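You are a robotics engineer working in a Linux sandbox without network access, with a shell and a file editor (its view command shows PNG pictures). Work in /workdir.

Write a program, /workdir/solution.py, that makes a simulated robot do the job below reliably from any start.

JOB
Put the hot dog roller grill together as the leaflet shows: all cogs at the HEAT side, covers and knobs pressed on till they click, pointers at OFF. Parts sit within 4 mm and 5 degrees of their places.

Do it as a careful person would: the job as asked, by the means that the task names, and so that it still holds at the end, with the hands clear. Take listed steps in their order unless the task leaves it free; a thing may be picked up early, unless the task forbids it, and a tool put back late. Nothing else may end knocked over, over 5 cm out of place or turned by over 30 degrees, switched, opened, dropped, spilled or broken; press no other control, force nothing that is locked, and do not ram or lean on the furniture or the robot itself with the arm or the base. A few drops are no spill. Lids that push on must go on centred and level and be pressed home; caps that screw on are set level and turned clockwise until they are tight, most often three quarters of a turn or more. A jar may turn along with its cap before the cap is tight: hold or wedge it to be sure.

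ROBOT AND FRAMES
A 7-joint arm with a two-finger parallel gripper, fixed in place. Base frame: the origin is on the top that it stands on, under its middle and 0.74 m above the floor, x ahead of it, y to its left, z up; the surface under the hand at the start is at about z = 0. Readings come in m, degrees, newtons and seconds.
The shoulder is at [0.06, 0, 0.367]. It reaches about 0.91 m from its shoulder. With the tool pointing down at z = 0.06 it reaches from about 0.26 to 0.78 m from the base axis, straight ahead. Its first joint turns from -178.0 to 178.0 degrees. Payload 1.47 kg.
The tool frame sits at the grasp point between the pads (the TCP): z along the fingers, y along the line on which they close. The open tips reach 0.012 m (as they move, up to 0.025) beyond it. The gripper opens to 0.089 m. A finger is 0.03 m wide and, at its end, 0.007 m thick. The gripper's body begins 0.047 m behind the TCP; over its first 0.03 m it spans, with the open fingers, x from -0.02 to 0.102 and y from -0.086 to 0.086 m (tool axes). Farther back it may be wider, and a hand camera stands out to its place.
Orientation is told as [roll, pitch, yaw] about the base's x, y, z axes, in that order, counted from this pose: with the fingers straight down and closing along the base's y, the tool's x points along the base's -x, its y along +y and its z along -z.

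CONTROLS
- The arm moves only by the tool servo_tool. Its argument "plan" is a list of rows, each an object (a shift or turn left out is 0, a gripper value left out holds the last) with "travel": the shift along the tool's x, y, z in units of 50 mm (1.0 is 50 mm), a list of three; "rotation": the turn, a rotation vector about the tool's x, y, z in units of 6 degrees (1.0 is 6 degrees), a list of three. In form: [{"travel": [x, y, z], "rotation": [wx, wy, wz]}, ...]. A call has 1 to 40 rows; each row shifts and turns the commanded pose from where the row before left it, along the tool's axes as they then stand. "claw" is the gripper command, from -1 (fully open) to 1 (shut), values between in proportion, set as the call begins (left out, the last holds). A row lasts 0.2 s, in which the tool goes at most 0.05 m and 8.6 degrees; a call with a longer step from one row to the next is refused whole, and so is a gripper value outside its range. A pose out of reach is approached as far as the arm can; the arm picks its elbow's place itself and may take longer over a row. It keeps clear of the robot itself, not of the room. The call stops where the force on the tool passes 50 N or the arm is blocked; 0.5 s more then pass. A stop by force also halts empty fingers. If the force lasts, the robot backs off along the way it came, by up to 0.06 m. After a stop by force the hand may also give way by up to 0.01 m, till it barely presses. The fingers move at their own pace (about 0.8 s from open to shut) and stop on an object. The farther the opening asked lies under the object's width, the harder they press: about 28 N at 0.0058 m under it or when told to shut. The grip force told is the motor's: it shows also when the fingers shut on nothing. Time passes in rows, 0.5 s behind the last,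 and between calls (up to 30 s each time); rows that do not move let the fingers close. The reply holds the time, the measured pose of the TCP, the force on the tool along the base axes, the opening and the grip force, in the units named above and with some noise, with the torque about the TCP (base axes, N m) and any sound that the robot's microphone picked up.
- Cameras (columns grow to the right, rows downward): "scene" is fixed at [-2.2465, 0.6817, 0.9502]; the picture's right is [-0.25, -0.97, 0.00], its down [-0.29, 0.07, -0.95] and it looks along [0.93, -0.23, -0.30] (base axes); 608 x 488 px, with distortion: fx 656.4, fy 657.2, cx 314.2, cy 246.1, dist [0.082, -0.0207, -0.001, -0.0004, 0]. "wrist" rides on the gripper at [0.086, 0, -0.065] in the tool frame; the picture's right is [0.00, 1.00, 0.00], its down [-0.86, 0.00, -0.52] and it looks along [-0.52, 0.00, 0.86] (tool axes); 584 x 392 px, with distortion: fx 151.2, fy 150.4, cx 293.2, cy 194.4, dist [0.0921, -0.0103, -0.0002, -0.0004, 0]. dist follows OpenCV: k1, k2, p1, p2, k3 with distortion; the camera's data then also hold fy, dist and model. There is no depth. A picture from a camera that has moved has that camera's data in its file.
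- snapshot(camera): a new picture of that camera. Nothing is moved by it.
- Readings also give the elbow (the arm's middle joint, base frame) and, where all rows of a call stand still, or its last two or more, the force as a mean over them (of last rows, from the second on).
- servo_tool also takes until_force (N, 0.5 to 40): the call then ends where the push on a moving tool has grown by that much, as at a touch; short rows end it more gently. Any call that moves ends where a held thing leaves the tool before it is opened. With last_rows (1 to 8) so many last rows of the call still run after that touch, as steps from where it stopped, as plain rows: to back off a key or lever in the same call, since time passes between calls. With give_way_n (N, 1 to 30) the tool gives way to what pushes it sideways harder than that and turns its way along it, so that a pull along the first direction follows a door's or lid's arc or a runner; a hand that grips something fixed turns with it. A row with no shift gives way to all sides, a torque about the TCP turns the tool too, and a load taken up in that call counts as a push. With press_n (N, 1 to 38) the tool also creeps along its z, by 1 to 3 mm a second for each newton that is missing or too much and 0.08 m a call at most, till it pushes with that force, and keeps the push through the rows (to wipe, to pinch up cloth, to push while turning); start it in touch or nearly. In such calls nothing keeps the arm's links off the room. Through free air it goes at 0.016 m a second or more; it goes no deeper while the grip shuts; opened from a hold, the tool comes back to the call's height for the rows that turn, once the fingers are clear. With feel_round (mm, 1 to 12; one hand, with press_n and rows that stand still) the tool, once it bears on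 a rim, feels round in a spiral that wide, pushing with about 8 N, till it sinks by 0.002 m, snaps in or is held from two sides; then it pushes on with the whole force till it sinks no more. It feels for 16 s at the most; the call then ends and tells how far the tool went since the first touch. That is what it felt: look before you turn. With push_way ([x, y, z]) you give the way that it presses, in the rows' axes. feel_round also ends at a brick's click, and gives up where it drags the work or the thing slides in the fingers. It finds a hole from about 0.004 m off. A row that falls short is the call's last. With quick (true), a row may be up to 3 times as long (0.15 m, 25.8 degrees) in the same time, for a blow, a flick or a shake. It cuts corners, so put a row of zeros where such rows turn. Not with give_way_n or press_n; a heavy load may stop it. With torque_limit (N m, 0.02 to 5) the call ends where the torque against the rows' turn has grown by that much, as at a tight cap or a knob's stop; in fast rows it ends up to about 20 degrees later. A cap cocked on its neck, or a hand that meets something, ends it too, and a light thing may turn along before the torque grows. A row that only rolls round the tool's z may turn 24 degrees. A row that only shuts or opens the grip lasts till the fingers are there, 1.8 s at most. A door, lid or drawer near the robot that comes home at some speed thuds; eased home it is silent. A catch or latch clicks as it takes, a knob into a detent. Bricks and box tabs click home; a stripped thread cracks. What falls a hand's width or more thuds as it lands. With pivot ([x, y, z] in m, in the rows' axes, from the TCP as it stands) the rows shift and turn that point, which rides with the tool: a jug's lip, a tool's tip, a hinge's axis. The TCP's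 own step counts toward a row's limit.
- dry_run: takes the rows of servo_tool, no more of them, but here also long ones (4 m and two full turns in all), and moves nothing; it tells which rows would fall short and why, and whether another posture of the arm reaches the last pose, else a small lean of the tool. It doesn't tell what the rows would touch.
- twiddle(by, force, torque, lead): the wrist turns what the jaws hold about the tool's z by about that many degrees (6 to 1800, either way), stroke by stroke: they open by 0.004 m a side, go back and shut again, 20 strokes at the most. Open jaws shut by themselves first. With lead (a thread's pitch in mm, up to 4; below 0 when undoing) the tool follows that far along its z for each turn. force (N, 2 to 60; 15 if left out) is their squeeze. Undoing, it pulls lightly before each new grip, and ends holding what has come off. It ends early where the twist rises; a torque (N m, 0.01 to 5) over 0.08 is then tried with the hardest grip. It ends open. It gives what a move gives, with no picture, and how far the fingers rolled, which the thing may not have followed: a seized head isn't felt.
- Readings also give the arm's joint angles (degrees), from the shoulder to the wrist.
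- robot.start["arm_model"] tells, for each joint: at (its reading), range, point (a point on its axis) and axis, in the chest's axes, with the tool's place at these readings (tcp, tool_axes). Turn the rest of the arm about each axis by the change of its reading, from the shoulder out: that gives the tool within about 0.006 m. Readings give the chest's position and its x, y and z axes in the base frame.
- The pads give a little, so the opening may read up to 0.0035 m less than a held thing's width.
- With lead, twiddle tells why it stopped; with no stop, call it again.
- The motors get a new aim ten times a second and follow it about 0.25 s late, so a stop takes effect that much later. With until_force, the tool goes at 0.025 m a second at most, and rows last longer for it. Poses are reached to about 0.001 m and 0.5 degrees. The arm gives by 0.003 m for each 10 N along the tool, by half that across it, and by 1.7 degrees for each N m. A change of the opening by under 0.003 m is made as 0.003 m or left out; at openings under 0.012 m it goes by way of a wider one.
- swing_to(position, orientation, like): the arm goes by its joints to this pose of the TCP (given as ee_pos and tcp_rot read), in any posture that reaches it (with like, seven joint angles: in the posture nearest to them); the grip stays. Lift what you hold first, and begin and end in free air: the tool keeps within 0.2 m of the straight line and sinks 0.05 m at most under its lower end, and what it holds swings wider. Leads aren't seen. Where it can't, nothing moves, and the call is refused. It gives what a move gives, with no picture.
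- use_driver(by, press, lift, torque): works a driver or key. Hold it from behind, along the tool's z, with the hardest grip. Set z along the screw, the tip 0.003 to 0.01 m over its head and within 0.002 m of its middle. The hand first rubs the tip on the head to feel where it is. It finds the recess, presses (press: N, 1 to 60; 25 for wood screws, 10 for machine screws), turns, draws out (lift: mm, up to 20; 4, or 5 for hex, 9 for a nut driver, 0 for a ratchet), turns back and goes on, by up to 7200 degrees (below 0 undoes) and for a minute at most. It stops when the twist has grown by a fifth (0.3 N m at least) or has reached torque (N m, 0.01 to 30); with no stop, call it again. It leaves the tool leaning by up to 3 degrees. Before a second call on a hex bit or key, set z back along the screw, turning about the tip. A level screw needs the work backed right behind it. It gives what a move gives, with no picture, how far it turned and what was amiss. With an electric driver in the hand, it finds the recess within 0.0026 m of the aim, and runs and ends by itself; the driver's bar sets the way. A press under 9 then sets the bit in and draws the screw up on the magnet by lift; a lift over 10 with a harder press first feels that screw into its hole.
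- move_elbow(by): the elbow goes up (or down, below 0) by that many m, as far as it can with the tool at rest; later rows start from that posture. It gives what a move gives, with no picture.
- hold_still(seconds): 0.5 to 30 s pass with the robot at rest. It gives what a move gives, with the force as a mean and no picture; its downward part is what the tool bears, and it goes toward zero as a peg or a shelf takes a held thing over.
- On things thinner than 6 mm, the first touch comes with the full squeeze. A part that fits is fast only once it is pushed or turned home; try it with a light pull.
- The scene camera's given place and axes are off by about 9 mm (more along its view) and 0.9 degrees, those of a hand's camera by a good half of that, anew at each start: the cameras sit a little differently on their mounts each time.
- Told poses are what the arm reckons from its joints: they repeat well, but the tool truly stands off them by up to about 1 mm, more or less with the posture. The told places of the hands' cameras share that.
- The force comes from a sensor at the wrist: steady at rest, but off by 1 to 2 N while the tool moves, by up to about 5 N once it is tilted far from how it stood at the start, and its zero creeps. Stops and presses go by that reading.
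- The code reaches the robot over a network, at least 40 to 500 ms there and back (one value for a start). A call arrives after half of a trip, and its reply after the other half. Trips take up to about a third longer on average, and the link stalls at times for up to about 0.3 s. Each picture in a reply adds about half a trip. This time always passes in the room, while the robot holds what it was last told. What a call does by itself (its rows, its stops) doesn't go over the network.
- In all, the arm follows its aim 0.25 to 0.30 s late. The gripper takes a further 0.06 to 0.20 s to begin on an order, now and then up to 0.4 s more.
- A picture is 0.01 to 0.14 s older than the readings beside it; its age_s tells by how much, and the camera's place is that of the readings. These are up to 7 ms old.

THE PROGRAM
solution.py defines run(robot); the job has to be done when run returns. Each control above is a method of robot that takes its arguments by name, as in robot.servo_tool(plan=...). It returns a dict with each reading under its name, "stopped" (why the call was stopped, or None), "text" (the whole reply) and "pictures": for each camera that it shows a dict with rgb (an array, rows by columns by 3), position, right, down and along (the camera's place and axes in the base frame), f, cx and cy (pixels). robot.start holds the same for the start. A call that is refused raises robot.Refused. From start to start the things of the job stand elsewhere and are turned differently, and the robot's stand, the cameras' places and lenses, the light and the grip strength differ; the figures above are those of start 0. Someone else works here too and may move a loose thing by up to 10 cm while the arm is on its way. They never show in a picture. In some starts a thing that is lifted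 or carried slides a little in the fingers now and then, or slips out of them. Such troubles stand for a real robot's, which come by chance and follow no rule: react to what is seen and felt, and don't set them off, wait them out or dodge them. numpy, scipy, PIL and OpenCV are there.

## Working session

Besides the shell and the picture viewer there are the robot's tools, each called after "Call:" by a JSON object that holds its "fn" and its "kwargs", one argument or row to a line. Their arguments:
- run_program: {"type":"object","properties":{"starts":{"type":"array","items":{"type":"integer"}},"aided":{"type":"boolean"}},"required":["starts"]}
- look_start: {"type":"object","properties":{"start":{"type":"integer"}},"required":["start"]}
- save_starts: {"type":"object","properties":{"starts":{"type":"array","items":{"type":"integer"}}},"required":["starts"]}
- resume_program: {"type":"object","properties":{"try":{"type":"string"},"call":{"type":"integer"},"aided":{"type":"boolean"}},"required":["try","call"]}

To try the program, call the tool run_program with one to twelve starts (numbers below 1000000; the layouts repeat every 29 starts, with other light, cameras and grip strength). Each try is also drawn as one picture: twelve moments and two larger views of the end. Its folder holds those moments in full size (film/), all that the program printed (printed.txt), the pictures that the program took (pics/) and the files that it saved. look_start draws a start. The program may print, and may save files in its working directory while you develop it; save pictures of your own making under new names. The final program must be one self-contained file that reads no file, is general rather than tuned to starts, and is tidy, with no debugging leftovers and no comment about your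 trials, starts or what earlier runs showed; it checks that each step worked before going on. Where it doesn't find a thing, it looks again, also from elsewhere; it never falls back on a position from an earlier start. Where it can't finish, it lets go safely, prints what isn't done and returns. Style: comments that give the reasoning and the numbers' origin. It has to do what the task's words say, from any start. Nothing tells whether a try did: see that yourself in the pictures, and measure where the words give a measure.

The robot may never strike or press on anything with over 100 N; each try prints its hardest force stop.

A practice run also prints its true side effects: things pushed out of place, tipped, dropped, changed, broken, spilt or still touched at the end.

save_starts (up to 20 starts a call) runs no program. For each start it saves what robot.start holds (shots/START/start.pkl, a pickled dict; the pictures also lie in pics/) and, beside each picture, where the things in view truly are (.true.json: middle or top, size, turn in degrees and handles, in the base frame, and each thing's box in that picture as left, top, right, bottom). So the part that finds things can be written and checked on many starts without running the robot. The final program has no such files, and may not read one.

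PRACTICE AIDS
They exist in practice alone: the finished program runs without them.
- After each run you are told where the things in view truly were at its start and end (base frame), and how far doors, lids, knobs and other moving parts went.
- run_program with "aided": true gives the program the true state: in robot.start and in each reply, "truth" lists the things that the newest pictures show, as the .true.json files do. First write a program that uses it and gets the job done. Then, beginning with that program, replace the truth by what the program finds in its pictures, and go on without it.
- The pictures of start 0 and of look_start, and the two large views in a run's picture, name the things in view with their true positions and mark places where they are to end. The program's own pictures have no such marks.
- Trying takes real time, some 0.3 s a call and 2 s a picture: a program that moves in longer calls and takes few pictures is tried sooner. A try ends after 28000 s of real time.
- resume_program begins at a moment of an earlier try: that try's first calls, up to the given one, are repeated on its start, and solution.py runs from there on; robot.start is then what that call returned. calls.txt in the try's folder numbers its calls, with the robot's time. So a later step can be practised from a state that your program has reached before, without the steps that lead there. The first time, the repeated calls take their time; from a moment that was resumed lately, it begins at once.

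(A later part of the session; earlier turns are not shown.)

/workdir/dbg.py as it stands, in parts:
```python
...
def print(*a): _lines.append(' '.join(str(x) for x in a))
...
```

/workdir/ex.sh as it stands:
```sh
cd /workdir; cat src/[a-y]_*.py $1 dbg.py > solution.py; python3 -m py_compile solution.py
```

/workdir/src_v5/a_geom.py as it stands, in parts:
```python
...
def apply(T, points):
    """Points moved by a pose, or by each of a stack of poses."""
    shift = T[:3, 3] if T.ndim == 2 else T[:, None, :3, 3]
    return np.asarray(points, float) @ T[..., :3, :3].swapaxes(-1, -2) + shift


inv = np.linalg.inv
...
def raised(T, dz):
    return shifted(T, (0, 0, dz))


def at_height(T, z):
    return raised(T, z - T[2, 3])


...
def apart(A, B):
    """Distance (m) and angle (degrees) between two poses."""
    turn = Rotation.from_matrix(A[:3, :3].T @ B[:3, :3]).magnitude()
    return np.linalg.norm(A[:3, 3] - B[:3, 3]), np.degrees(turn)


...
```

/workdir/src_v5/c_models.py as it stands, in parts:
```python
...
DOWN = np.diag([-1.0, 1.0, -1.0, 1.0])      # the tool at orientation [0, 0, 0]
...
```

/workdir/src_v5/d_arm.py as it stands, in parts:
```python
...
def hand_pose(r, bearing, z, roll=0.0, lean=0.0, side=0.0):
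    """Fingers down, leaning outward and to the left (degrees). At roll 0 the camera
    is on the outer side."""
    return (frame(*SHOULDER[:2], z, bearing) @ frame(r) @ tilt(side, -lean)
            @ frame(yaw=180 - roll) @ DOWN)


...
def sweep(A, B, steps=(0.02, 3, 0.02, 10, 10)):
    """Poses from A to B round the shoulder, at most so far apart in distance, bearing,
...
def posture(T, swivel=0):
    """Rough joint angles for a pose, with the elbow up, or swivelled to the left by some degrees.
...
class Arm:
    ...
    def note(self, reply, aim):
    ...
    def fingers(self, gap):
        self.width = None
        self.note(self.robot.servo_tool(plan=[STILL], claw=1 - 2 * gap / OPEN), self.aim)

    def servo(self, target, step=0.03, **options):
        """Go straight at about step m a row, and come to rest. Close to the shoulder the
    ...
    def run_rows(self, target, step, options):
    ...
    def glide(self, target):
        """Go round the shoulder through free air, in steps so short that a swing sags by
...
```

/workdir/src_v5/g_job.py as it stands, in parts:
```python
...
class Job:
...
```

```bash
cd /workdir && cat src/c_models.py | sed -n 1,460p
```

```text
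# ---------------------------------------------------------------- the grill
# Its frame: on the table under its middle, x toward SPEED, y toward the rear.
# All sizes (mm) were measured in calibrated pictures from the wrist camera.

GRILL_WALLS = [box((s * 105, s * 134), (-73, 133), (0, 99)) for s in (-1, 1)]
GRILL_BODY = box((-135, 135), (-134, 134), (0, 50))
# The walls with their steel bearing blocks, and the pins for the covers.
GRILL_SOLIDS = ([GRILL_BODY] + [box((s * 102, s * 135), (-74, 134), (0, 100)) for s in (-1, 1)]
                + [box((x - 4, x + 4), (y - 4, y + 4), (100, 109))
                   for x in (-120, 120) for y in (-62, 122)])


def grill_edges(to_camera):
    """Borders of the red paint, which lies to the left of each edge."""
    x, y, _ = inv(to_camera)[:3, 3] / MM
    edges = [[(-100, -77, 50.4), (100, -77, 50.4)],         # the cream panel
             [(126, -130.9, 50.4), (-126, -130.9, 50.4)]]
    if y < 125:                                             # the floor's rear edge
        edges.append([(100, 133.2, 48.7), (-100, 133.2, 48.7)])
    for s in (-1, 1):
        side = [[(128, -80, 50.4), (128, -128, 50.4)]]      # the panel's end
        # steel beside red on the wall's top, between the slots
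        side += [[(120.3, k + 9, 100.2), (120.3, k - 9, 100.2)] for k in (-24, 12, 48, 84)]
        if s * x < 125:                                     # outer edges, as outlines only
            side += [[(134.3, -130, 48.7), (134.3, -80, 48.7)],
                     [(134.6, -70, 100.2), (134.6, 130, 100.2)]]
        edges += list((np.array(side) * [s, 1, 1])[:, ::s])
    return [('green', np.array(edges, float) * MM, 3 * MM, GRILL_WALLS)]


# ---------------------------------------------------------------- the parts
# A part's frame has its origin in the middle of its underside (a roller's on its
# axis) and x along its length (a knob's along its pointer, a roller's away from its cog).

DOWN = np.diag([-1.0, 1.0, -1.0, 1.0])      # the tool at orientation [0, 0, 0]
TIP = 0.025         # the tips' reach beyond the TCP at openings of up to 40 mm


def pinch(x, y, z, pitch):
    """The tool with its tips at a point (mm), closing along y, its camera toward -x.
    A pitch (degrees) above 0 raises the camera."""
    return frame(x * MM, y * MM, z * MM) @ tilt(about_y=pitch) @ frame(z=TIP) @ DOWN


def corner_drop(pitch):
    """How much lower (mm) a pitch brings the corner of a 30 mm wide finger."""
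    return 15 * abs(np.sin(np.radians(pitch)))


def along_x(radius, x0, x1):
    """Corners of a cylinder (mm) round the x axis."""
    return np.vstack([ring(radius, x, n=24) for x in (x0, x1)])[:, [2, 0, 1]]


class Part:
    """What all kinds of parts share. Each kind gives:
    size        its footprint (m), and bulk, a box round it;
    rest        the height of its origin on the maps, and heights, where it may truly lie;
    top         the height over its origin at which fingertips can press on it;
    width       what the fingers hold; opening and release, how far they open to take it and
                to let it go;
    hover       how far over its place it is sure to be free, and seated, how far down it must
                get to have found its pins, slots or guides;
    grasps()    (tool pose in its frame, cost);
    likenesses  turns after which it looks the same;
    edges(M)    its model for fit(); likely is the least share of good edges that it shows;
    ranges      where search() looks for it, and slips and slide, how it can move in the fingers.
    """
    rest, heights = 0.0, (0.0,)
    black, clicks, sag = False, False, 0.0
    anchor, freedom = (0, 0, 0.009), (5, 5, 5, 10, 5, 5)
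    likely = 0.7
    ranges = {0: (10, 2), 1: (8, 2), 5: (3, 1.5)}
    likenesses = [np.eye(4)]

    def middle(self, pose):
        return apply(pose, self.bulk.mean(0))

    def layer(self, ground):
        return ground.solid * (ground.dark if self.black else 1 - ground.red)

    def lie(self, x, y, floor, turn):
        """Its pose on a floor, turned so, with its middle over x, y."""
        pose = frame(x, y) @ turn @ frame(*-self.bulk.mean(0))
        return raised(pose, floor - apply(pose, self.body)[:, 2].min())

    def foot(self, pose):
        """The point under its middle that is as high as its lowest one."""
        return *self.middle(pose)[:2], apply(pose, self.body)[:, 2].min()

    def span(self, grasp):
        return self.width

    def guesses(self, pose, views, screens):
        """Full poses for a footprint that was found on a map."""
        return [pose]

    @property
    def models(self):
        """Its edges as seen before the table, and those for other backgrounds if they differ."""
        return [self.edges]

    def plausible(self, pose, views, screens):
        return True

    def refine(self, pose, views, screens):
        return pose

    def in_hand(self, view, pose, screens):
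        """Its pose in the fingers, in which it can slide but not move across."""
        pose = search([view], self.edges, pose, self.slips, screens, view.tool)[0]
        return fit([view], self.edges, pose, self.slide, screens=screens, axes=view.tool)

    def as_fitted(self, view, pose, screens):
        """Where it is after it was let go at a pose on the grill; None if that can't be seen."""
        return pose


class Pan(Part):
    name = 'drip pan'
    size, bulk = (0.16, 0.16), box((-80, 80), (-80, 80), (0, 18))
    yaws = np.arange(0, 90, 5)
    width, opening, release = 0.003, 0.024, 0.014
    hover, seated, top = 0.03, 0.009, 0.001
    slips, slide = {}, (1, 0, 0, 0, 0, 0)
    sag, likely = 0.02, 0.6
    likenesses = [frame(yaw=a) for a in (0, 90, 180, 270)]
    # The outside of the wall mirrors its surroundings, so the rim makes the outline.
    rim = np.vstack([ring(9, 18, 71 * sx, 71 * sy, n=16)[4 * k + np.arange(5) - 16]
                     for k, (sx, sy) in enumerate([(1, 1), (-1, 1), (-1, -1), (1, -1)])])

    body = corners(bulk)
    coarse = {0: (60, 4), 1: (60, 4), 5: (20, 4)}
    fine = {0: (6, 3), 1: (6, 3), 2: (15, 5), 3: (12, 4), 4: (12, 4)}

    def edges(self, to_camera):
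        return [('tint', loop(self.rim), 3 * MM, [])]

    def seeds(self, spot, views, screens):
        leans = [(0, 0), (20, 0), (-20, 0), (0, 20), (0, -20)]
        return [spot @ frame(yaw=yaw) @ tilt(*lean) for yaw in (0, 45) for lean in leans]

    def in_hand(self, view, pose, screens):
        # Its far side sags, and comes level again when it is set down.
        far = [(view.tool, box((-200, 200), (s * 70, s * 200), (-30, 80))) for s in (-1, 1)]
        return super().in_hand(view, pose, screens + far)

    def as_fitted(self, view, pose, screens):
        # Before the dark paint its outline reads a pixel too large, which the height takes up.
        found, share = locate(self, [view], pose, screens, height=2)
        return at_height(found, pose[2, 3]) if share > 0.6 else None

    def grasps(self):
        # By the middle of a wall, with the tips just higher than the 4 mm guides.
        return [(frame(0, 0.0785, 0, spin) @ pinch(0, 0, 5.5 + corner_drop(pitch), pitch), 0)
                for spin in (0, 180) for pitch in (0, -12, 12)]


class Roller(Part):
    name = 'roller'
    size, bulk = (0.2, 0.023), box((-119, 119), (-13, 13), (-13, 13))
    yaws = np.arange(0, 180, 4)
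    rest, heights = 0.019, (0.0135, 0.024)      # on the table, in the cradle
    likely = 0.4
    ranges = {0: (22.5, 2.5), 1: (8, 2), 5: (4, 2)}
    anchor, freedom = (-0.0955, 0, 0), (5, 5, 5, 0, 5, 5)
    coarse = {1: (4, 4), 2: (8, 4), 4: (12, 3), 5: (10, 2)}
    fine = {0: (9, 3), 1: (4, 2), 2: (9, 3), 4: (4, 2), 5: (2, 1)}
    width, opening, release = 0.023, 0.036, 0.028
    hover, seated, top = 0.034, 0.008, 0.0115
    likenesses = [tilt(about_x=a) for a in range(-35, 36, 5)]
    # The barrel's radius is 11.5 mm and the axles' 4, but their flanks mirror the table.
    barrel, cog = along_x(10, -90, 99), along_x(15.3, -101, -90)
    axles = [along_x(3.2, 100, 117), along_x(3.2, -117, -101)]
    body = along_x(13.5, -100, 100)
    barrel_box, cog_box = box((-89, 99), (-9, 9), (-9, 9)), box((-103, -88), (-13, 13), (-13, 13))

    def edges(self, to_camera):
        groups = [('tint', outline(self.barrel, to_camera), 3 * MM, [self.cog_box]),
                  ('red', outline(self.cog, to_camera), 1.5 * MM, [self.barrel_box])]
        roots = [box((-103, 102), (-11, 11), (-11, 11))]
        return groups + [('tint', outline(a, to_camera), 1.5 * MM, roots) for a in self.axles]

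    def contour(self, to_camera):
        steel = [along_x(11.5, -90, 100), along_x(4, 100, 118), along_x(4, -118, -101)]
        roots = [box((-103, 102), (-11, 11), (-11, 11))]
        return [self.edges(to_camera)[1]] + [('any', outline(part, to_camera), 3 * MM, own)
                                             for part, own in zip(steel, ([self.cog_box], roots, roots))]

    @property
    def models(self):
        return [self.edges, self.contour]

    def seeds(self, spot, views, screens):
        return [spot @ frame(z=-0.006, yaw=yaw) @ tilt(about_y=pitch) @ frame(0.0955)
                for yaw in range(0, 360, 20) for pitch in (-27, 0, 27)]

    def layer(self, ground):
        return super().layer(ground) * (1 - 0.5 * ground.dark)

    def guesses(self, pose, views, screens):
        return [pose, pose @ frame(yaw=180)]

    @staticmethod
    def crest(view, pose, xs, radius=11.5):
        """Points across the side that faces a camera, at places (mm) along the axis."""
        facing = np.radians(heading(apply(inv(pose), view.eye[:3, 3])[1:]) + np.arange(-45, 46, 5))
        return apply(pose, MM * np.array(
            [[(x, radius * np.cos(a), radius * np.sin(a)) for a in facing] for x in xs]))

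    def plausible(self, pose, views, screens):
        """The cog has about 0.4 of the barrel's brightness beside it, the plain end all of it."""
        right = []
        for xs in ((-96, -83), (94, 83)):
            crests = [(view, self.crest(view, pose, xs)) for view in views]
            light = [v.read('red', P).mean(1) for v, P in crests if v.sees(P, screens).all()]
            if light:
                right.append((np.divide(*np.sum(light, 0)) < 0.67) == (xs[0] < 0))
        return bool(right) and all(right)

    def as_fitted(self, view, pose, screens):
        return next((T for T in self.guesses(pose, [view], screens)
                     if self.plausible(T, [view], screens)), None)

    def in_hand(self, view, pose, screens):
        """Along the barrel the picture stays the same, up to its chamfer or the cog, one of
        which is under the camera. Unlike outlines, that needs no plain background."""
        outward = np.sign(apply(inv(pose), view.eye[:3, 3])[0])
        s = np.arange(-18, 14, 0.1)
        light = view.read('red', self.crest(view, pose, outward * (s + (99.6 if outward > 0 else 89.3))))
        change = abs(gaussian_filter1d(light, 3, axis=0, order=1, mode='nearest')).mean(1)
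        # There it changes by over 30 levels a millimetre, and before that by under 10.
        peaks = (change > 1.6) & (change >= np.roll(change, -1))
        if not peaks.any():
            raise Trouble('it does not sit in the fingers as it should')
        return pose @ frame(outward * s[peaks.argmax()] * MM), 1.0

    def grasps(self):
        # Off the middle, which brings the near end under the camera.
        return [(frame(yaw=spin) @ pinch(-off, 0, -depth, pitch), 7 - depth + (off - 16) / 6)
                for spin in (0, 180) for pitch in (0, -10, 12, 24) for depth in (7, 4) for off in (16, 28)]


class Cover(Part):
    name = 'bearing cover'
    size, bulk = (0.208, 0.03), box((-104, 104), (-15, 15), (0, 16))
    yaws = np.arange(0, 180, 4)
    black = clicks = True
    width, opening, release = 0.03, 0.044, 0.04
    hover, seated, top = 0.018, 0.007, 0.016
    slips, slide = {0: (8, 1), 2: (4, 2), 4: (6, 1)}, (2, 0.3, 2, 0, 1.5, 0.3)
    likenesses = [np.eye(4), frame(yaw=180)]
    coarse = {1: (9, 3), 2: (14, 7), 4: (30, 5), 5: (10, 2.5)}
    fine = {0: (100, 5), 1: (3, 3), 2: (6, 6), 3: (45, 15), 4: (4, 4), 5: (2, 2)}
    holes = np.vstack([loop(ring(4.4, 16, x, n=16)) for x in (-92, 92)])

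    body = corners(bulk)

    def edges(self, to_camera):
        facing = inv(to_camera)[2, 3] > 0.04
        return ([('red', outline(self.body, to_camera), 3 * MM, [])]
                + [('red', self.holes, 3 * MM, [])] * int(facing))

    def span(self, grasp):
        return self.width if abs(grasp[1, 1]) > 0.7 else self.top

    def guesses(self, pose, views, screens):
        """After a fall it may lie on its edge."""
        along = frame(yaw=heading(pose[:, 0]))
        other = along @ tilt(about_x=90 * upright(pose))
        return [pose, self.lie(*self.foot(pose), other)]

    def seeds(self, spot, views, screens):
        return [spot @ frame(yaw=yaw) @ tilt(about_x=roll) @ frame(z=-0.008)
                for yaw in range(0, 180, 20) for roll in (0, 90)]

    def grasps(self):
        # The tips stay 5 mm over its underside, clear of the cogs.
        return [(pinch(-14, 0, 5 + corner_drop(pitch), pitch), 0) for pitch in (0, -10, 10, 20)]


class Knob(Part):
    name = 'control knob'
    size, bulk = (0.028, 0.028), box((-16, 16), (-16, 16), (0, 20))
    yaws = np.array([0])
    ranges = {0: (8, 2), 1: (8, 2)}
    coarse = {0: (8, 2), 1: (8, 2), 2: (16, 4)}
    fine = {2: (4, 2), 3: (20, 10), 4: (20, 10)}
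    black = clicks = True
    width, opening, release = 0.03, 0.044, 0.04
    hover, seated, top = 0.05, 0.007, 0.02
    body = np.vstack([ring(15.5, 0), ring(13.7, 20)])
    # The pointer is lighter than what is round it, so its edges run clockwise.
    bar = filled(box((0.3, 12.7), (-1.3, 1.3), (20.4, 20.4)), 0.6 * MM)[::2]
    pointer = loop(np.array([(0, 1.6, 20), (13, 1.6, 20), (13, -1.6, 20), (0, -1.6, 20)]) * MM)

    def shape(self, to_camera):
        return [('red', outline(self.body, to_camera), 2 * MM, [])]

    def edges(self, to_camera):
        facing = inv(to_camera)[2, 3] > 0.04
        return self.shape(to_camera) + [('red', self.pointer, 2 * MM, [])] * int(facing)

    def guesses(self, pose, views, screens):
        """Upright, with the pointer along the lightest ray on the top. After a fall it may
        stand on its head, or lie on its side, where its taper adds 5 degrees."""
        foot = self.foot(pose)
        pose = search(views, self.shape, self.lie(*foot, np.eye(4)), {0: (10, 1.5), 1: (10, 1.5)}, screens)[0]
        pose = fit(views, self.shape, pose, (2, 2, 0, 0, 0, 0), screens=screens)[0]
        rays = apply(pose, [ring(r, 20, n=120) for r in (5, 7, 9, 11)])
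        light = sum(v.read('red', rays).mean(0) for v in views if v.sees(rays, screens).all())
        yield pose @ frame(yaw=3 * np.argmax(light))
        yield self.lie(*foot, tilt(about_y=180))
        for yaw in range(0, 360, 30):
            yield self.lie(*foot, frame(yaw=yaw) @ tilt(about_y=95))

    def seeds(self, spot, views, screens):
        pose = search(views, self.shape, raised(spot, -0.01), self.coarse, screens)[0]
        return [locate(self, views, pose, screens, 5)[0]]

    def pointing(self, view, pose):
        """How many degrees the pointer is turned from a pose, and the share of the top's
        contrast that this explains. Blur skews the short bar in a slanted view, so a
        blurred bar is fitted to the pixels."""
        mask = np.zeros(view.rgb.shape[:2], np.uint8)
        cv2.fillConvexPoly(mask, view.pixels(apply(pose, ring(11.5, 20))).round().astype(np.int32), 1)
        at, light = np.argwhere(mask)[:, ::-1], view.channels['red'][mask > 0]

        def misfit(p):
            x, y, yaw, blur = p
            uv = view.pixels(apply(pose @ frame(x * MM, y * MM, 0, yaw), self.bar))
            bar = np.exp(-((at[:, None] - uv) ** 2).sum(-1) / (2 * blur ** 2)).sum(1)
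            A = np.c_[bar, np.ones(len(at)), at - at.mean(0)]
            return A @ np.linalg.lstsq(A, light, rcond=None)[0] - light

        best = least_squares(misfit, [0, 0, 0, 1.0], x_scale=[1, 1, 5, 0.3])
        return best.x[2], 1 - best.fun.var() / light.var()

    def turns(self, pose, views, screens):
        """The pointer's turn from a pose in each view that shows it well."""
        top = apply(pose, ring(13, 20.5))
        fits = [self.pointing(v, pose) for v in views if v.sees(top, screens).all()]
        return [turn for turn, explained in fits if explained > 0.83]

    def plausible(self, pose, views, screens):
        return not upright(pose) or bool(self.turns(pose, views, screens))

    def refine(self, pose, views, screens):
        turns = upright(pose) and self.turns(pose, views, screens)
        return pose @ frame(yaw=np.mean(turns)) if turns else pose

    def in_hand(self, view, pose, screens):
        """It slides mainly by turning. From this side its pointer reads only to 3 degrees."""
        turned = self.refine(pose, [view], screens)
        return turned if apart(pose, turned)[1] > 3.5 else pose, 1.0

    def as_fitted(self, view, pose, screens):
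        found, share = locate(self, [view], pose, screens)
        print('    fitted', round(share, 2), np.round(self.turns(found, [view], screens), 1))  # DEV
        return self.refine(found, [view], screens) if upright(found) and share > 0.4 else None

    def layer(self, ground):
        """Dark patches that are no longer than a knob seen at a slant."""
        dark = ground.dark.astype(np.float32)
        n = int(0.07 / ground.cell)
        y, x = np.mgrid[-n:n + 1, -n:n + 1] / n
        lines = [(abs(x * np.sin(a) - y * np.cos(a)) < 0.6 / n) & (np.hypot(x, y) < 0.5)
                 for a in np.arange(12) * np.pi / 12]
        long = [cv2.morphologyEx(dark, cv2.MORPH_OPEN, k.astype(np.uint8)) for k in lines]
        return dark - np.max(long, 0)

    def grasps(self):
        return [(frame(yaw=spin) @ pinch(0, 0, max(z, 2.5 + corner_drop(pitch)), pitch), z / 4)
                for spin in range(0, 360, 5) for pitch in (0, -6, -12, -15, -17, -19, 10, 20, 30)
                for z in ((0, 11) if pitch < 0 else (0,))]


PAN, ROLLER, COVER, KNOB = Pan(), Roller(), Cover(), Knob()


def upright(pose):
    return pose[2, 2] > 0.75


def is_level(pose):
    """Within 4 degrees."""
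    return pose[2, 2] > 0.9975


def on_table(kind, pose):
    """Whether a part lies on the table or in the cradle in one of the ways that detect knows."""
    return kind.middle(pose)[2] < 0.026 and (kind is KNOB or abs(pose[2, 0]) < 0.02)


def locate(kind, views, pose, screens, height=0):
    """Settle a part that lies within a centimetre of a pose. Its height is taken as known
    within so many mm: views from one side can't tell it."""
    best = pose, 0.0
    ranges = {**kind.ranges, 2: (height, 5)}
    for guess in kind.guesses(pose, views, screens):
        level = frame(*kind.middle(guess), heading(guess[:, 0]))
        guess = search(views, kind.edges, guess, ranges, screens, level)[0]
        guess, share = fit(views, kind.edges, guess, (5, 5, height, 0, 0, 5), screens=screens, axes=level)
        # A fallen part shows no mark, so it counts for less.
        share -= 0 if upright(guess) else 0.1
        if share > best[1] and kind.plausible(guess, views, screens):
            best = guess, share
            if share > 0.75 and upright(guess):
                break
    return best


def solidity(kind, pose, ground):
    """How solid the middle of a part's footprint is on a map."""
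    core = filled(np.outer([-0.3, 0.3], [*kind.size, 0]), 0.005)
    return ground.read(np.where(ground.seen, ground.solid, 1), kind.middle(pose) + core @ pose[:3, :3].T).mean()


def showing(kind, views, pose, screens, least):
    """The views that show at least some share of a part, the nearest first."""
    marks = apply(pose, filled(kind.bulk, 0.02))
    return sorted((v for v in views if v.sees(marks, screens).mean() > least),
                  key=lambda v: np.linalg.norm(v.eye[:3, 3] - pose[:3, 3]))


def detect(kind, views, ground, screens):
    """Poses of the parts of a kind that lie on a map, with their shares of good edges."""
    found = []
    for x, y, yaw in ground.match(kind.layer(ground), *kind.size, kind.yaws, 12):
        pose = frame(x, y, kind.rest, yaw)
        near = showing(kind, views, pose, screens, 0.55)[:3]
        if near and solidity(kind, pose, ground) > 0.4:
            pose, share = locate(kind, near, pose, screens, 5 if kind.rest else 0)
            if kind.rest:
                pose = at_height(pose, min(kind.heights, key=lambda z: abs(z - pose[2, 3])))
            if share > kind.likely:
                found.append((pose, share))
    return sorted(found, key=lambda f: -f[1])


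def detect_tilted(kind, views, spots, screens):
    """Like detect, for a part that has fallen onto other things at one of some points."""
    found = []
    for model, spot in itertools.product(kind.models, spots):
        tries = [search(views, model, seed, kind.coarse, screens, frame(*spot, heading(seed[:, 0])))
                 for seed in kind.seeds(frame(*spot), views, screens)]
        for pose, _ in sorted(tries, key=lambda t: -t[1])[:3]:
            pose = search(views, model, pose, kind.fine, screens, pose @ frame(*kind.bulk.mean(0)))[0]
            level = frame(*kind.middle(pose), heading(pose[:, 0]))
            pose, share = fit(views, model, pose, kind.freedom, (4, 3, 2, 1.5), screens, level)
            if (len(showing(kind, views, pose, screens, 0.35)) > 1 and kind.middle(pose)[2] > 0.004
                    and kind.plausible(pose, views, screens)):
                found.append((pose, share))
    return sorted(found, key=lambda f: -f[1])
```

```bash
cd /workdir && cat > e13.py <<'EOF'

def run(robot):
    job=Job(robot); arm=job.arm
    def dry(*Ts):
        rows=[]; A=arm.aim
        for T in Ts:
            move=inv(A)@T; n=int(np.ceil(max(apart(A,T)[0]/0.01,apart(A,T)[1]/4,1)))
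            shift, turn = move[:3, 3], Rotation.from_matrix(move[:3, :3]).as_rotvec()
            rows += [{'travel': (Rotation.from_rotvec(-k / n * turn).apply(shift) / n / 0.05).tolist(),
                 'rotation': (np.degrees(turn) / n / 6).tolist()} for k in range(n)]
            A=T
        robot.dry_run(plan=rows[:40])
    def sw(T,like):
        angles = Rotation.from_matrix((T @ DOWN)[:3, :3]).as_euler('xyz', degrees=True)
        arm.note(robot.swing_to(position=T[:3,3].tolist(),like=list(map(float,like)),orientation=angles.tolist()),T)
    arm.servo(at_height(arm.aim,0.35))
    arm.fingers(0.044)
    for bearing,roll,s in ((-7,0,-1),(0,0,1),(18,0,1),(18,0,-1),(41,0,1),(41,0,-1),(18,-40,1),(18,60,1),(-22,-80,-1),(-50,0,-1)):
        G=hand_pose(0.34,bearing,0.21,roll,20)
        print('GATE',bearing,roll,s)
        try:
            arm.glide(raised(G,0.1)); arm.servo(G)
            sw(G,[bearing-s*87,21,s*105,149,s*120,-30,roll-s*113])
            T=hand_pose(0.135,bearing,0.175,roll,-5)
            for P in sweep(arm.aim,T,(0.08,30,0.13,45,15))[1:]: arm.run_rows(P,0.03,{})
            arm.run_rows(at_height(T,0.14),0.01,{})
            for rr,ll in ((0.15,0),(0.135,0),(0.125,-6),(0.115,-12),(0.106,-15),(0.106,-19)):
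                print('   ',rr,ll)
                P=hand_pose(rr,bearing,0.14,roll,ll); dry(P,at_height(P,0.07))
            arm.run_rows(at_height(T,0.175),0.01,{})
            for P in sweep(arm.aim,G,(0.08,30,0.13,45,15))[1:]: arm.run_rows(P,0.03,{})
            sw(G,posture(G))
        except Exception as e: print('EXC',e)
EOF
sh ex.sh e13.py
```

```text
(no output)
```

Call:
{"fn": "run_program", "kwargs": {
  "starts": [23],
  "aided": true
}}

```text
start 23: the program ran to its end; ended at 244 s after 185 calls; force stops 0; side effects: none; picture: runs/041_start23/film.png
truly, at the start (base frame, m): roller grill middle [0.421, 0.047, 0.055], turned -50.0 degrees; drip pan middle [0.509, -0.217, 0.009], turned -50.0 degrees; roller middle [0.176, 0.366, 0.024], turned 32.0 degrees; roller middle [0.201, 0.325, 0.024], turned -148.0 degrees; roller middle [0.226, 0.286, 0.024], turned 32.0 degrees; roller middle [0.25, 0.246, 0.024], turned 32.0 degrees; roller middle [0.276, 0.205, 0.024], turned -148.0 degrees; bearing cover middle [0.687, -0.137, 0.008], turned 46.0 degrees; control knob middle [0.586, -0.357, 0.01], turned -93.0 degrees; bearing cover middle [0.841, -0.097, 0.008], turned 120.0 degrees; control knob middle [0.669, -0.243, 0.01], turned 87.0 degrees; grill leaflet middle [0.599, 0.239, 0.133], turned -44.0 degrees; drying cradle middle [0.226, 0.285, 0.012], turned -58.0 degrees
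truly, at the end (base frame, m): roller grill middle [0.421, 0.047, 0.055], turned -50.0 degrees; drip pan middle [0.509, -0.217, 0.009], turned -50.0 degrees; roller middle [0.176, 0.366, 0.024], turned 32.0 degrees; roller middle [0.201, 0.325, 0.024], turned -148.0 degrees; roller middle [0.226, 0.286, 0.024], turned 32.0 degrees; roller middle [0.25, 0.246, 0.024], turned 32.0 degrees; roller middle [0.276, 0.205, 0.024], turned -148.0 degrees; bearing cover middle [0.687, -0.137, 0.008], turned 46.0 degrees; control knob middle [0.586, -0.357, 0.01], turned -93.0 degrees; bearing cover middle [0.841, -0.097, 0.008], turned 120.0 degrees; control knob middle [0.669, -0.243, 0.01], turned 87.0 degrees
```

```bash
cd /workdir && cat runs/041*/trace.txt | sed 's/F\[[^]]*\] M\[[^]]*\]//; s/dry_run would fall short: //; s/ the arm would meet the robot.s body/ BODY/; s/(1 is at the shoulder)//; s/; no clear.*//; s/; another posture.*/ AP/' | awk '/^    /{printf "%s", $0; next}{print}' | grep -v -E "servo plan=[0-9]+ t[0-9]+ \[[^]]*\] \[[^]]*\]  g[0-9.]+ q\[[-0-9]+ -[0-9]+ -?[0-9] " | cut -c1-150
```

```text
  #1 servo plan=4 t1 [463.5 109.7 350.4] [0.0 0.0 -0.1]  g88.7 q[100 -42 -68 122 -39 80 -133]  
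  #2 servo plan=1 claw=0.01 t3 [463.6 109.7 350.4] [0.0 0.0 -0.1]  g44.1 q[100 -42 -68 122 -39 80 -133]  
GATE -7 0 -1
  #3 swing  t5 [438.6 26.8 329.9] [0.0 10.2 -93.7]  g44.1 q[8 -18 -9 135 8 62 -90]  
  #4 swing  t8 [397.7 -41.5 310.1] [-0.1 20.3 172.9]  g44.1 q[-7 -41 -0 161 -0 39 0]  
  #6 swing  t13 [397.3 -41.3 209.9] [0.1 20.1 173.0]  g44.1 q[82 29 -109 148 -118 -38 112]  
  #7 servo plan=5 t14 [329.9 -33.2 198.0] [0.0 11.6 173.1]  g44.1 q[85 35 -114 154 -124 -45 115]  
  #8 servo plan=5 t16 [261.5 -24.6 186.8] [0.0 3.3 173.1]  g44.1 q[88 39 -117 160 -130 -49 115]  
  #9 servo plan=5 t18 [193.9 -16.0 174.8] [0.1 -4.9 173.0]  g44.1 q[90 43 -119 167 -135 -52 115]  
  #10 servo plan=6 t19 [194.0 -16.1 140.0] [0.1 -4.9 173.0]  g44.1 q[84 35 -110 168 -130 -42 113]  
    0.15 0  #11 dry_run every row is in reach
    0.135 0  #12 row 10 (row 10: BODY; short by 0.006 m and 0.0 degrees
    0.125 -6  #13 row 9 (row 9: BODY; short by 0.004 m and 0.0 degrees
    0.115 -12  #14 dry_run every row is in reach
    0.106 -15  #15 row 11 (row 11: BODY; short by 0.007 m and 0.0 degrees
    0.106 -19  #16 dry_run every row is in reach
  #17 servo plan=6 t22 [194.0 -16.4 174.9] [0.1 -4.9 173.0]  g44.1 q[89 43 -119 167 -135 -52 115]  
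  #18 servo plan=5 t23 [262.0 -24.8 186.9] [-0.1 3.3 172.9]  g44.1 q[88 39 -117 160 -130 -49 116]  
  #19 servo plan=5 t25 [330.0 -33.5 198.3] [0.0 11.8 173.0]  g44.1 q[86 34 -114 154 -124 -45 115]  
  #20 servo plan=5 t26 [397.5 -41.8 210.0] [-0.2 20.0 172.9]  g44.1 q[82 28 -109 148 -118 -38 112]  
  #21 swing  t29 [397.4 -41.7 209.8] [0.0 19.9 173.1]  g44.1 q[-7 -24 -0 170 0 14 -0]  
GATE 0 0 1
  #22 swing  t31 [400.5 -0.3 310.6] [0.1 20.2 -179.9]  g44.1 q[-0 -40 0 161 0 39 -0]  
  #24 swing  t36 [399.8 -0.6 210.0] [0.1 20.1 -179.9]  g44.1 q[-89 29 109 148 118 -38 -112]  
  #25 servo plan=5 t38 [331.6 0.1 198.4] [0.0 11.7 -179.9]  g44.1 q[-92 35 114 154 124 -45 -114]  
  #26 servo plan=5 t39 [263.4 -0.3 186.7] [0.1 3.3 -179.8]  g44.1 q[-95 39 117 160 130 -50 -115]  
  #27 servo plan=5 t42 [194.9 0.4 175.2] [-0.2 -4.9 -179.8]  g44.1 q[-126 20 136 162 160 -39 -151]  
  #28 servo plan=6 t43 [194.8 -0.2 140.0] [-0.2 -4.9 -179.8]  g44.1 q[-121 10 127 163 165 -29 -160]  
    0.15 0  #29 row 6, 7, 8, 9, 10 (row 6: joint 5, 7 at its end ; short by 0.007 m and 0.0 degrees AP
    0.135 0  #30 row 7, 8, 9, 10 (row 7: joint 5 at its end ; short by 0.009 m and 0.0 degrees
    0.125 -6  #31 row 5, 6, 7, 8, 9, 10 (row 5: joint 5, 7 at its end ; short by 0.009 m and 0.0 degrees
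    0.115 -12  #32 row 3, 4, 5, 6, 7, 8, 9, 10, 11 (row 3: BODY; short by 0.004 m and 2.0 degrees
    0.106 -15  #33 row 2, 3, 4, 5, 6, 7, 8, 9, 10, 11 (row 2: BODY; short by 0.004 m and 1.0 degrees
    0.106 -19  #34 row 2, 3, 4, 5, 6, 7, 8, 9, 10, 11, 12 (row 2: joint 5, 7 at its end ; short by 0.005 m and 2.0 degrees AP
  #35 servo plan=6 t46 [195.4 -0.1 175.3] [0.2 -5.0 -179.9]  g44.1 q[-125 20 136 162 160 -39 -150]  
  #36 servo plan=5 t47 [263.3 -0.3 186.3] [0.0 3.4 -179.9]  g44.1 q[-114 22 128 156 150 -38 -141]  
  #37 servo plan=5 t49 [331.7 0.3 198.0] [0.1 11.5 -179.9]  g44.1 q[-111 17 124 149 149 -33 -142]  
  #38 servo plan=5 t50 [400.2 -0.2 210.4] [0.0 20.2 -180.0]  g44.1 q[-105 12 116 143 146 -26 -142]  
  #39 swing  t54 [399.7 0.7 209.5] [0.1 19.9 -179.9]  g44.1 q[0 -24 0 170 -0 14 0]  
GATE 18 0 1
  #40 swing  t55 [383.7 105.6 310.5] [0.3 20.1 -161.9]  g44.1 q[18 -40 0 161 -0 39 0]  
  #42 swing  t61 [382.8 104.8 210.5] [0.0 20.0 -161.9]  g44.1 q[-71 29 109 148 118 -38 -113]  
  #43 servo plan=5 t62 [318.3 84.5 198.5] [-0.1 11.8 -161.9]  g44.1 q[-75 35 114 154 124 -45 -115]  
  #44 servo plan=5 t64 [253.4 63.2 186.8] [-0.1 3.4 -161.8]  g44.1 q[-77 39 118 160 130 -49 -116]  
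  #45 servo plan=5 t66 [188.2 41.7 175.3] [0.1 -4.8 -161.9]  g44.1 q[-104 22 135 163 158 -40 -147]  
  #46 servo plan=6 t68 [188.2 41.5 140.1] [0.1 -4.8 -161.9]  g44.1 q[-104 10 129 163 165 -29 -159]  
    0.15 0  #47 row 5, 6, 7, 8, 9, 10 (row 5: BODY; short by 0.009 m and 0.0 degrees AP
    0.135 0  #48 row 7, 8, 9, 10 (row 7: joint 5 at its end ; short by 0.009 m and 0.0 degrees
    0.125 -6  #49 row 5, 6, 7, 8, 9, 10 (row 5: joint 5, 7 at its end ; short by 0.009 m and 0.0 degrees
    0.115 -12  #50 row 2, 3, 4, 5, 6, 7, 8, 9, 10 (row 2: BODY; short by 0.005 m and 2.0 degrees AP
    0.106 -15  #51 row 2, 3, 4, 5, 6, 7, 8, 9, 10, 11 (row 2: BODY; short by 0.004 m and 1.0 degrees
    0.106 -19  #52 row 2, 3, 4, 5, 6, 7, 8, 9, 10, 11, 12 (row 2: joint 5, 7 at its end ; short by 0.005 m and 2.0 degrees
  #53 servo plan=6 t70 [188.2 41.7 175.0] [0.1 -4.8 -161.9]  g44.1 q[-108 20 137 163 160 -39 -150]  
  #54 servo plan=5 t72 [253.4 63.2 187.2] [0.0 3.5 -161.9]  g44.1 q[-97 22 128 156 150 -38 -141]  
  #55 servo plan=5 t74 [318.6 84.0 198.7] [0.0 11.5 -161.8]  g44.1 q[-94 17 124 149 149 -33 -143]  
  #56 servo plan=5 t75 [384.1 104.7 209.8] [0.2 19.8 -161.9]  g44.1 q[-85 12 114 142 148 -26 -143]  
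  #57 swing  t79 [383.7 104.6 210.0] [0.2 19.9 -162.0]  g44.1 q[17 -24 1 170 0 14 0]  
GATE 18 0 -1
  #58 swing  t80 [383.7 104.8 310.3] [0.2 20.0 -162.0]  g44.1 q[17 -40 1 161 0 39 -0]  
  #60 swing  t85 [383.6 105.1 209.7] [0.0 19.8 -161.9]  g44.1 q[106 29 -108 148 -118 -38 112]  
  #61 servo plan=5 t87 [318.2 84.0 198.8] [-0.2 11.7 -162.0]  g44.1 q[110 35 -114 154 -124 -45 114]  
  #62 servo plan=5 t88 [253.4 62.7 186.7] [-0.1 3.5 -162.0]  g44.1 q[113 39 -118 160 -129 -50 115]  
  #63 servo plan=5 t90 [187.8 41.8 175.2] [-0.1 -5.1 -162.0]  g44.1 q[114 43 -119 167 -135 -52 115]  
  #64 servo plan=6 t92 [188.4 42.1 139.9] [-0.1 -5.1 -162.0]  g44.1 q[108 35 -110 168 -130 -42 112]  
    0.15 0  #65 dry_run every row is in reach
    0.135 0  #66 row 10 (row 10: BODY; short by 0.003 m and 0.0 degrees
    0.125 -6  #67 dry_run every row is in reach
    0.115 -12  #68 dry_run every row is in reach
    0.106 -15  #69 row 6, 7, 8, 9, 10, 11 (row 6: BODY; short by 0.009 m and 0.0 degrees
    0.106 -19  #70 row 7, 8, 9, 10, 11, 12 (row 7: BODY; short by 0.009 m and 0.0 degrees
  #71 servo plan=6 t94 [188.5 42.1 175.1] [0.0 -5.0 -162.0]  g44.1 q[114 42 -119 167 -136 -52 115]  
  #72 servo plan=5 t96 [253.5 63.0 186.8] [0.0 3.3 -161.9]  g44.1 q[113 39 -117 160 -130 -50 115]  
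  #73 servo plan=5 t97 [318.9 84.2 198.1] [0.1 11.7 -161.9]  g44.1 q[110 35 -114 154 -124 -45 114]  
  #74 servo plan=5 t99 [383.3 105.0 210.3] [0.0 20.0 -162.0]  g44.1 q[106 29 -109 148 -118 -38 112]  
  #75 swing  t102 [383.5 104.9 209.8] [0.0 20.1 -162.0]  g44.1 q[18 -24 -0 170 -0 14 0]  
GATE 41 0 1
  #76 swing  t103 [316.5 223.3 310.1] [0.3 20.3 -138.7]  g44.1 q[41 -41 0 161 -0 39 0]  
  #78 swing  t108 [315.9 223.3 210.6] [0.1 20.2 -139.0]  g44.1 q[-48 28 109 148 118 -38 -112]  
  #79 servo plan=5 t110 [265.2 178.0 198.4] [-0.1 11.7 -139.0]  g44.1 q[-51 35 114 154 123 -45 -114]  
  #80 servo plan=5 t111 [213.0 133.3 186.4] [0.0 3.2 -139.0]  g44.1 q[-54 39 117 160 130 -50 -115]  
  #81 servo plan=5 t114 [162.4 88.5 174.9] [0.0 -4.8 -138.9]  g44.1 q[-83 21 135 163 158 -40 -149]  
  #82 servo plan=6 t116 [161.7 88.5 140.0] [0.0 -4.8 -138.9]  g44.1 q[-80 10 128 163 165 -29 -159]  
    0.15 0  #83 row 5, 6, 7, 8, 9, 10 (row 5: BODY; short by 0.009 m and 0.0 degrees
    0.135 0  #84 row 4, 5, 6, 7, 8, 9, 10 (row 4: BODY; short by 0.006 m and 0.0 degrees
    0.125 -6  #85 row 4, 5, 6, 7, 8, 9, 10 (row 4: BODY; short by 0.008 m and 0.0 degrees
    0.115 -12  #86 row 3, 4, 5, 6, 7, 8, 9, 10, 11 (row 3: BODY; short by 0.005 m and 2.0 degrees
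    0.106 -15  #87 row 2, 3, 4, 5, 6, 7, 8, 9, 10, 11 (row 2: BODY; short by 0.006 m and 2.0 degrees
    0.106 -19  #88 row 2, 3, 4, 5, 6, 7, 8, 9, 10, 11, 12 (row 2: joint 5, 7 at its end ; short by 0.005 m and 2.0 degrees
  #89 servo plan=6 t118 [161.8 88.8 174.5] [0.0 -4.7 -138.9]  g44.1 q[-85 20 137 162 160 -39 -150]  
  #90 servo plan=5 t119 [214.1 133.7 186.6] [-0.2 3.3 -139.0]  g44.1 q[-72 22 127 156 150 -38 -140]  
  #91 servo plan=5 t121 [265.1 178.4 198.1] [-0.1 11.6 -139.0]  g44.1 q[-70 18 123 149 148 -33 -141]  
  #92 servo plan=5 t122 [316.7 223.6 210.9] [0.1 19.9 -138.9]  g44.1 q[-62 12 115 142 146 -27 -142]  
  #93 swing  t126 [317.0 223.4 210.5] [0.1 20.0 -139.0]  g44.1 q[40 -24 1 170 1 14 -0]  
GATE 41 0 -1
  #94 swing  t127 [316.6 222.5 310.6] [0.1 20.2 -139.0]  g44.1 q[41 -41 -0 161 -0 39 0]  
  #96 swing  t132 [316.6 223.2 210.0] [-0.2 20.0 -138.8]  g44.1 q[129 29 -109 148 -117 -38 112]  
  #97 servo plan=5 t134 [265.4 177.9 198.4] [0.1 11.7 -138.8]  g44.1 q[134 34 -114 154 -125 -44 115]  
  #98 servo plan=5 t135 [213.2 133.4 186.6] [0.0 3.4 -139.1]  g44.1 q[141 33 -120 159 -136 -45 123]  
  #99 servo plan=5 t137 [161.9 88.5 175.2] [-0.1 -5.0 -139.0]  g44.1 q[147 32 -124 165 -145 -45 129]  
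  #100 servo plan=6 t139 [162.1 88.4 139.6] [-0.1 -5.0 -139.0]  g44.1 q[138 23 -113 166 -144 -34 129]  
    0.15 0  #101 row 9, 10 (row 9: BODY; short by 0.006 m and 0.0 degrees
    0.135 0  #102 row 4, 5, 6, 7, 8, 9, 10 (row 4: BODY; short by 0.006 m and 0.0 degrees
    0.125 -6  #103 row 4, 5, 6, 7, 8, 9, 10 (row 4: BODY; short by 0.006 m and 0.0 degrees
    0.115 -12  #104 row 5, 6, 7, 8, 9, 10, 11 (row 5: BODY; short by 0.009 m and 0.0 degrees
    0.106 -15  #105 row 5, 6, 7, 8, 9, 10, 11 (row 5: BODY; short by 0.009 m and 0.0 degrees
    0.106 -19  #106 row 6, 7, 8, 9, 10, 11, 12 (row 6: BODY; short by 0.009 m and 0.0 degrees
  #107 servo plan=6 t141 [162.0 88.7 175.2] [-0.1 -4.9 -139.0]  g44.1 q[147 32 -124 165 -145 -45 129]  
  #108 servo plan=5 t142 [213.4 133.5 186.5] [-0.2 3.4 -139.0]  g44.1 q[146 28 -122 158 -141 -42 129]  
  #109 servo plan=5 t144 [265.4 178.5 198.7] [0.1 11.6 -139.0]  g44.1 q[143 24 -118 151 -138 -37 130]  
  #110 servo plan=5 t146 [316.7 223.1 210.2] [0.0 19.9 -139.1]  g44.1 q[138 17 -112 144 -135 -29 130]  
  #111 swing  t149 [316.7 223.1 209.8] [0.1 20.0 -138.9]  g44.1 q[41 -24 0 170 0 14 -0]  
GATE 18 -40 1
  #112 swing  t151 [383.3 105.2 310.2] [13.0 15.1 -120.4]  g44.1 q[18 -40 -0 161 -0 40 -40]  
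  #114 swing  t156 [383.3 104.7 209.4] [13.4 15.3 -120.4]  g44.1 q[-70 29 109 148 116 -38 -151]  
  #115 servo plan=5 t157 [318.3 83.7 198.0] [7.5 9.0 -121.4]  g44.1 q[-74 35 114 154 123 -45 -154]  
  #116 servo plan=5 t159 [253.3 62.9 187.2] [2.1 2.5 -121.9]  g44.1 q[-77 40 117 160 130 -50 -155]  
  #117 servo plan=5 t160 [227.9 54.4 182.3] [0.0 0.1 -121.9]  g44.1 q[-77 42 118 163 131 -51 -155]  {'out of reach, approached as far as the arm can':
  #118 servo plan=8 t160 [227.8 54.3 182.0] [0.0 0.1 -121.9]  g44.1 q[-77 42 118 163 131 -51 -155]  {'out of reach, approached as far as the arm can':
    0.15 0  #119 row 1, 2, 3, 4, 5, 11, 12, 13 (row 1: BODY; short by 0.01 m and 0.0 degrees AP
    0.135 0  #120 row 1, 2, 3, 4, 5, 6, 12, 13, 14 (row 1: BODY; short by 0.01 m and 0.0 degrees AP
    0.125 -6  #121 row 1, 2, 3, 4, 5, 6, 7 (row 1: BODY; short by 0.009 m and 1.0 degrees
    0.115 -12  #122 row 1, 2, 3, 4, 5, 6, 7, 8 (row 1: BODY; short by 0.009 m and 2.0 degrees
    0.106 -15  #123 row 1, 2, 3, 4, 5, 6, 7, 8, 9 (row 1: BODY; short by 0.009 m and 2.0 degrees
    0.106 -19  #124 row 3, 4, 5, 6, 7 (row 3: BODY; short by 0.008 m and 2.0 degrees
  #125 servo plan=7 t162 [227.9 54.3 182.0] [0.0 0.1 -121.9]  g44.1 q[-77 42 118 163 131 -51 -155]  {'out of reach, approached as far as the arm can':
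  #126 servo plan=4 t163 [280.0 71.5 191.3] [4.1 5.0 -121.8]  g44.1 q[-75 38 116 157 127 -48 -155]  
  #127 servo plan=4 t164 [331.9 88.6 200.5] [8.7 10.1 -121.2]  g44.1 q[-73 34 113 152 122 -44 -154]  
  #128 servo plan=4 t166 [383.4 105.4 209.3] [12.9 15.0 -120.2]  g44.1 q[-70 29 108 148 118 -38 -152]  
  #129 swing  t169 [383.4 105.3 209.5] [13.4 15.2 -120.4]  g44.1 q[18 -24 0 170 -1 14 -39]  
GATE 18 60 1
  #130 swing  t170 [383.5 104.9 259.7] [-2.2 12.7 -172.3]  g44.1 q[17 -30 1 160 0 36 10]  
  #131 swing  t172 [383.5 104.8 310.1] [-17.3 9.8 136.4]  g44.1 q[18 -40 0 161 0 40 60]  
  #133 swing  t177 [383.3 104.8 210.0] [-17.3 9.9 136.4]  g44.1 q[-71 28 108 148 119 -37 -53]  
  #134 servo plan=5 t179 [318.3 84.1 198.2] [-10.1 5.8 137.5]  g44.1 q[-74 34 114 154 124 -45 -55]  
  #135 servo plan=5 t180 [253.6 62.6 186.9] [-2.9 1.9 137.9]  g44.1 q[-78 38 118 160 130 -49 -56]  
  #136 servo plan=5 t183 [188.3 41.3 175.5] [4.4 -2.2 138.0]  g44.1 q[-107 20 136 162 159 -40 -90]  
  #137 servo plan=6 t184 [188.8 41.5 140.5] [4.4 -2.2 137.9]  g44.1 q[-103 10 128 162 165 -29 -99]  
    0.15 0  #138 row 6, 7, 8, 9, 10 (row 6: joint 5 at its end ; short by 0.007 m and 0.0 degrees AP
    0.135 0  #139 row 5, 6, 7, 8, 9, 10 (row 5: BODY; short by 0.007 m and 0.0 degrees
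    0.125 -6  #140 row 5, 6, 7, 8, 9, 10 (row 5: joint 5 at its end ; short by 0.009 m and 0.0 degrees
    0.115 -12  #141 row 2, 3, 4, 5, 6, 7, 8, 9, 10 (row 2: BODY; short by 0.007 m and 2.0 degrees
    0.106 -15  #142 row 2, 3, 4, 5, 6, 7, 8, 9, 10, 11 (row 2: BODY; short by 0.005 m and 2.0 degrees
    0.106 -19  #143 row 2, 3, 4, 5, 6, 7, 8, 9, 10, 11, 12 (row 2: joint 5 at its end ; short by 0.005 m and 2.0 degrees
  #144 servo plan=6 t187 [188.5 41.7 175.0] [4.4 -2.2 138.0]  g44.1 q[-107 20 136 162 159 -39 -90]  
  #145 servo plan=5 t188 [253.6 62.9 187.0] [-2.7 1.6 138.0]  g44.1 q[-106 17 134 155 158 -36 -91]  
  #146 servo plan=5 t190 [318.7 83.8 198.4] [-10.0 5.8 137.5]  g44.1 q[-104 13 131 148 158 -31 -93]  
  #147 servo plan=5 t191 [383.4 105.2 210.3] [-17.5 9.7 136.5]  g44.1 q[-94 9 120 141 156 -25 -93]  
  #148 swing  t195 [383.6 105.2 210.3] [-17.4 10.1 136.7]  g44.1 q[19 -24 -1 170 -2 14 61]  
GATE -22 -80 -1
  #149 swing  t198 [399.8 -12.3 260.2] [1.1 6.6 -171.9]  g44.1 q[-2 -25 -0 155 0 44 -10]  
  #150 swing  t200 [375.1 -127.8 309.5] [19.7 3.5 -121.5]  g44.1 q[-22 -40 0 161 0 39 -80]  
  #152 swing  t205 [375.0 -127.3 210.2] [19.7 3.6 -121.5]  g44.1 q[67 28 -109 148 -119 -37 34]  
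  #153 servo plan=5 t206 [311.9 -101.4 197.9] [11.6 2.2 -122.0]  g44.1 q[71 34 -114 154 -124 -44 35]  
  #154 servo plan=5 t208 [248.7 -76.2 187.2] [3.3 0.8 -122.0]  g44.1 q[74 38 -118 160 -130 -49 36]  
  #155 servo plan=5 t209 [188.9 -51.8 175.4] [-4.4 -0.5 -122.0]  g44.1 q[75 41 -120 166 -136 -51 36]  {'out of reach, approached as far as the arm can
  #156 servo plan=6 t210 [189.4 -51.9 173.4] [-4.5 -0.5 -122.0]  g44.1 q[74 41 -119 166 -136 -51 36]  {'out of reach, approached as far as the arm can
    0.15 0  #157 row 8, 9, 10, 11, 12 (row 8: BODY; short by 0.006 m and 0.0 degrees
    0.135 0  #158 row 1, 2, 3, 4, 5, 6, 7, 8, 9, 10, 11, 12 (row 1: BODY; short by 0.008 m and 1.0 degrees
    0.125 -6  #159 row 1, 2, 3, 4, 5, 6, 7, 8, 9, 10, 11, 12 (row 1: BODY; short by 0.009 m and 0.0 degrees
    0.115 -12  #160 row 1, 2, 3, 4, 5, 6, 7, 8, 9, 10, 11, 12, 13 (row 1: BODY; short by 0.008 m and 1.0 degrees
    0.106 -15  #161 row 1, 2, 3, 4, 5 (row 1: BODY; short by 0.009 m and 2.0 degrees
    0.106 -19  #162 row 1, 2, 3, 4, 5 (row 1: BODY; short by 0.009 m and 3.0 degrees
  #163 servo plan=3 t211 [189.5 -52.1 173.5] [-4.4 -0.5 -122.0]  g44.1 q[75 41 -119 166 -136 -51 36]  {'out of reach, approached as far as the arm can
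  #164 servo plan=5 t212 [251.1 -77.1 185.5] [3.4 0.6 -122.0]  g44.1 q[73 38 -117 160 -130 -48 37]  
  #165 servo plan=5 t214 [312.7 -102.0 197.8] [11.5 1.7 -121.9]  g44.1 q[71 34 -114 154 -124 -44 36]  
  #166 servo plan=5 t216 [375.0 -126.8 209.9] [19.7 3.2 -121.6]  g44.1 q[67 28 -109 148 -118 -37 33]  
  #167 swing  t219 [374.8 -127.5 210.1] [20.0 3.6 -121.3]  g44.1 q[-22 -24 0 170 1 14 -81]  
GATE -50 0 -1
  #168 swing  t222 [279.0 -260.6 309.7] [0.2 20.2 130.0]  g44.1 q[-50 -40 0 161 -0 39 0]  
  #170 swing  t227 [278.7 -260.3 209.9] [-0.1 20.2 130.2]  g44.1 q[39 28 -109 148 -117 -38 112]  
  #171 servo plan=5 t228 [234.8 -208.7 198.6] [0.0 11.5 129.9]  g44.1 q[42 34 -114 154 -124 -45 115]  
  #172 servo plan=5 t230 [190.7 -155.7 186.5] [0.0 3.5 129.9]  g44.1 q[45 40 -118 160 -129 -50 115]  
  #173 servo plan=5 t232 [146.5 -103.3 175.5] [-0.2 -5.0 129.9]  g44.1 q[46 42 -119 167 -136 -52 115]  
  #174 servo plan=6 t233 [146.7 -103.2 140.1] [-0.2 -5.0 129.9]  g44.1 q[40 34 -110 168 -131 -42 113]  
    0.15 0  #175 row 4, 5, 6, 7, 8, 9, 10 (row 4: BODY; short by 0.006 m and 0.0 degrees
    0.135 0  #176 row 4, 5, 6, 7, 8, 9, 10 (row 4: BODY; short by 0.006 m and 0.0 degrees
    0.125 -6  #177 row 4, 5, 6, 7, 8, 9, 10 (row 4: BODY; short by 0.008 m and 0.0 degrees
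    0.115 -12  #178 row 5, 6, 7, 8, 9, 10, 11 (row 5: BODY; short by 0.009 m and 0.0 degrees
    0.106 -15  #179 row 5, 6, 7, 8, 9, 10, 11 (row 5: BODY; short by 0.009 m and 0.0 degrees
    0.106 -19  #180 row 6, 7, 8, 9, 10, 11, 12 (row 6: BODY; short by 0.009 m and 0.0 degrees
  #181 servo plan=6 t236 [146.6 -103.3 174.8] [-0.1 -5.0 129.9]  g44.1 q[46 42 -119 167 -136 -52 115]  
  #182 servo plan=5 t237 [191.1 -156.1 186.7] [0.0 3.3 129.9]  g44.1 q[45 39 -117 160 -130 -49 116]  
  #183 servo plan=5 t239 [234.6 -208.2 198.1] [-0.1 11.6 129.8]  g44.1 q[42 34 -114 154 -124 -45 115]  
  #184 servo plan=5 t240 [278.9 -260.6 210.1] [-0.2 20.1 129.8]  g44.1 q[39 28 -109 148 -118 -38 113]  
  #185 swing  t244 [278.8 -260.6 210.6] [0.0 19.9 130.2]  g44.1 q[-50 -24 -0 170 -0 14 0]  
cpu 1.393641359
```

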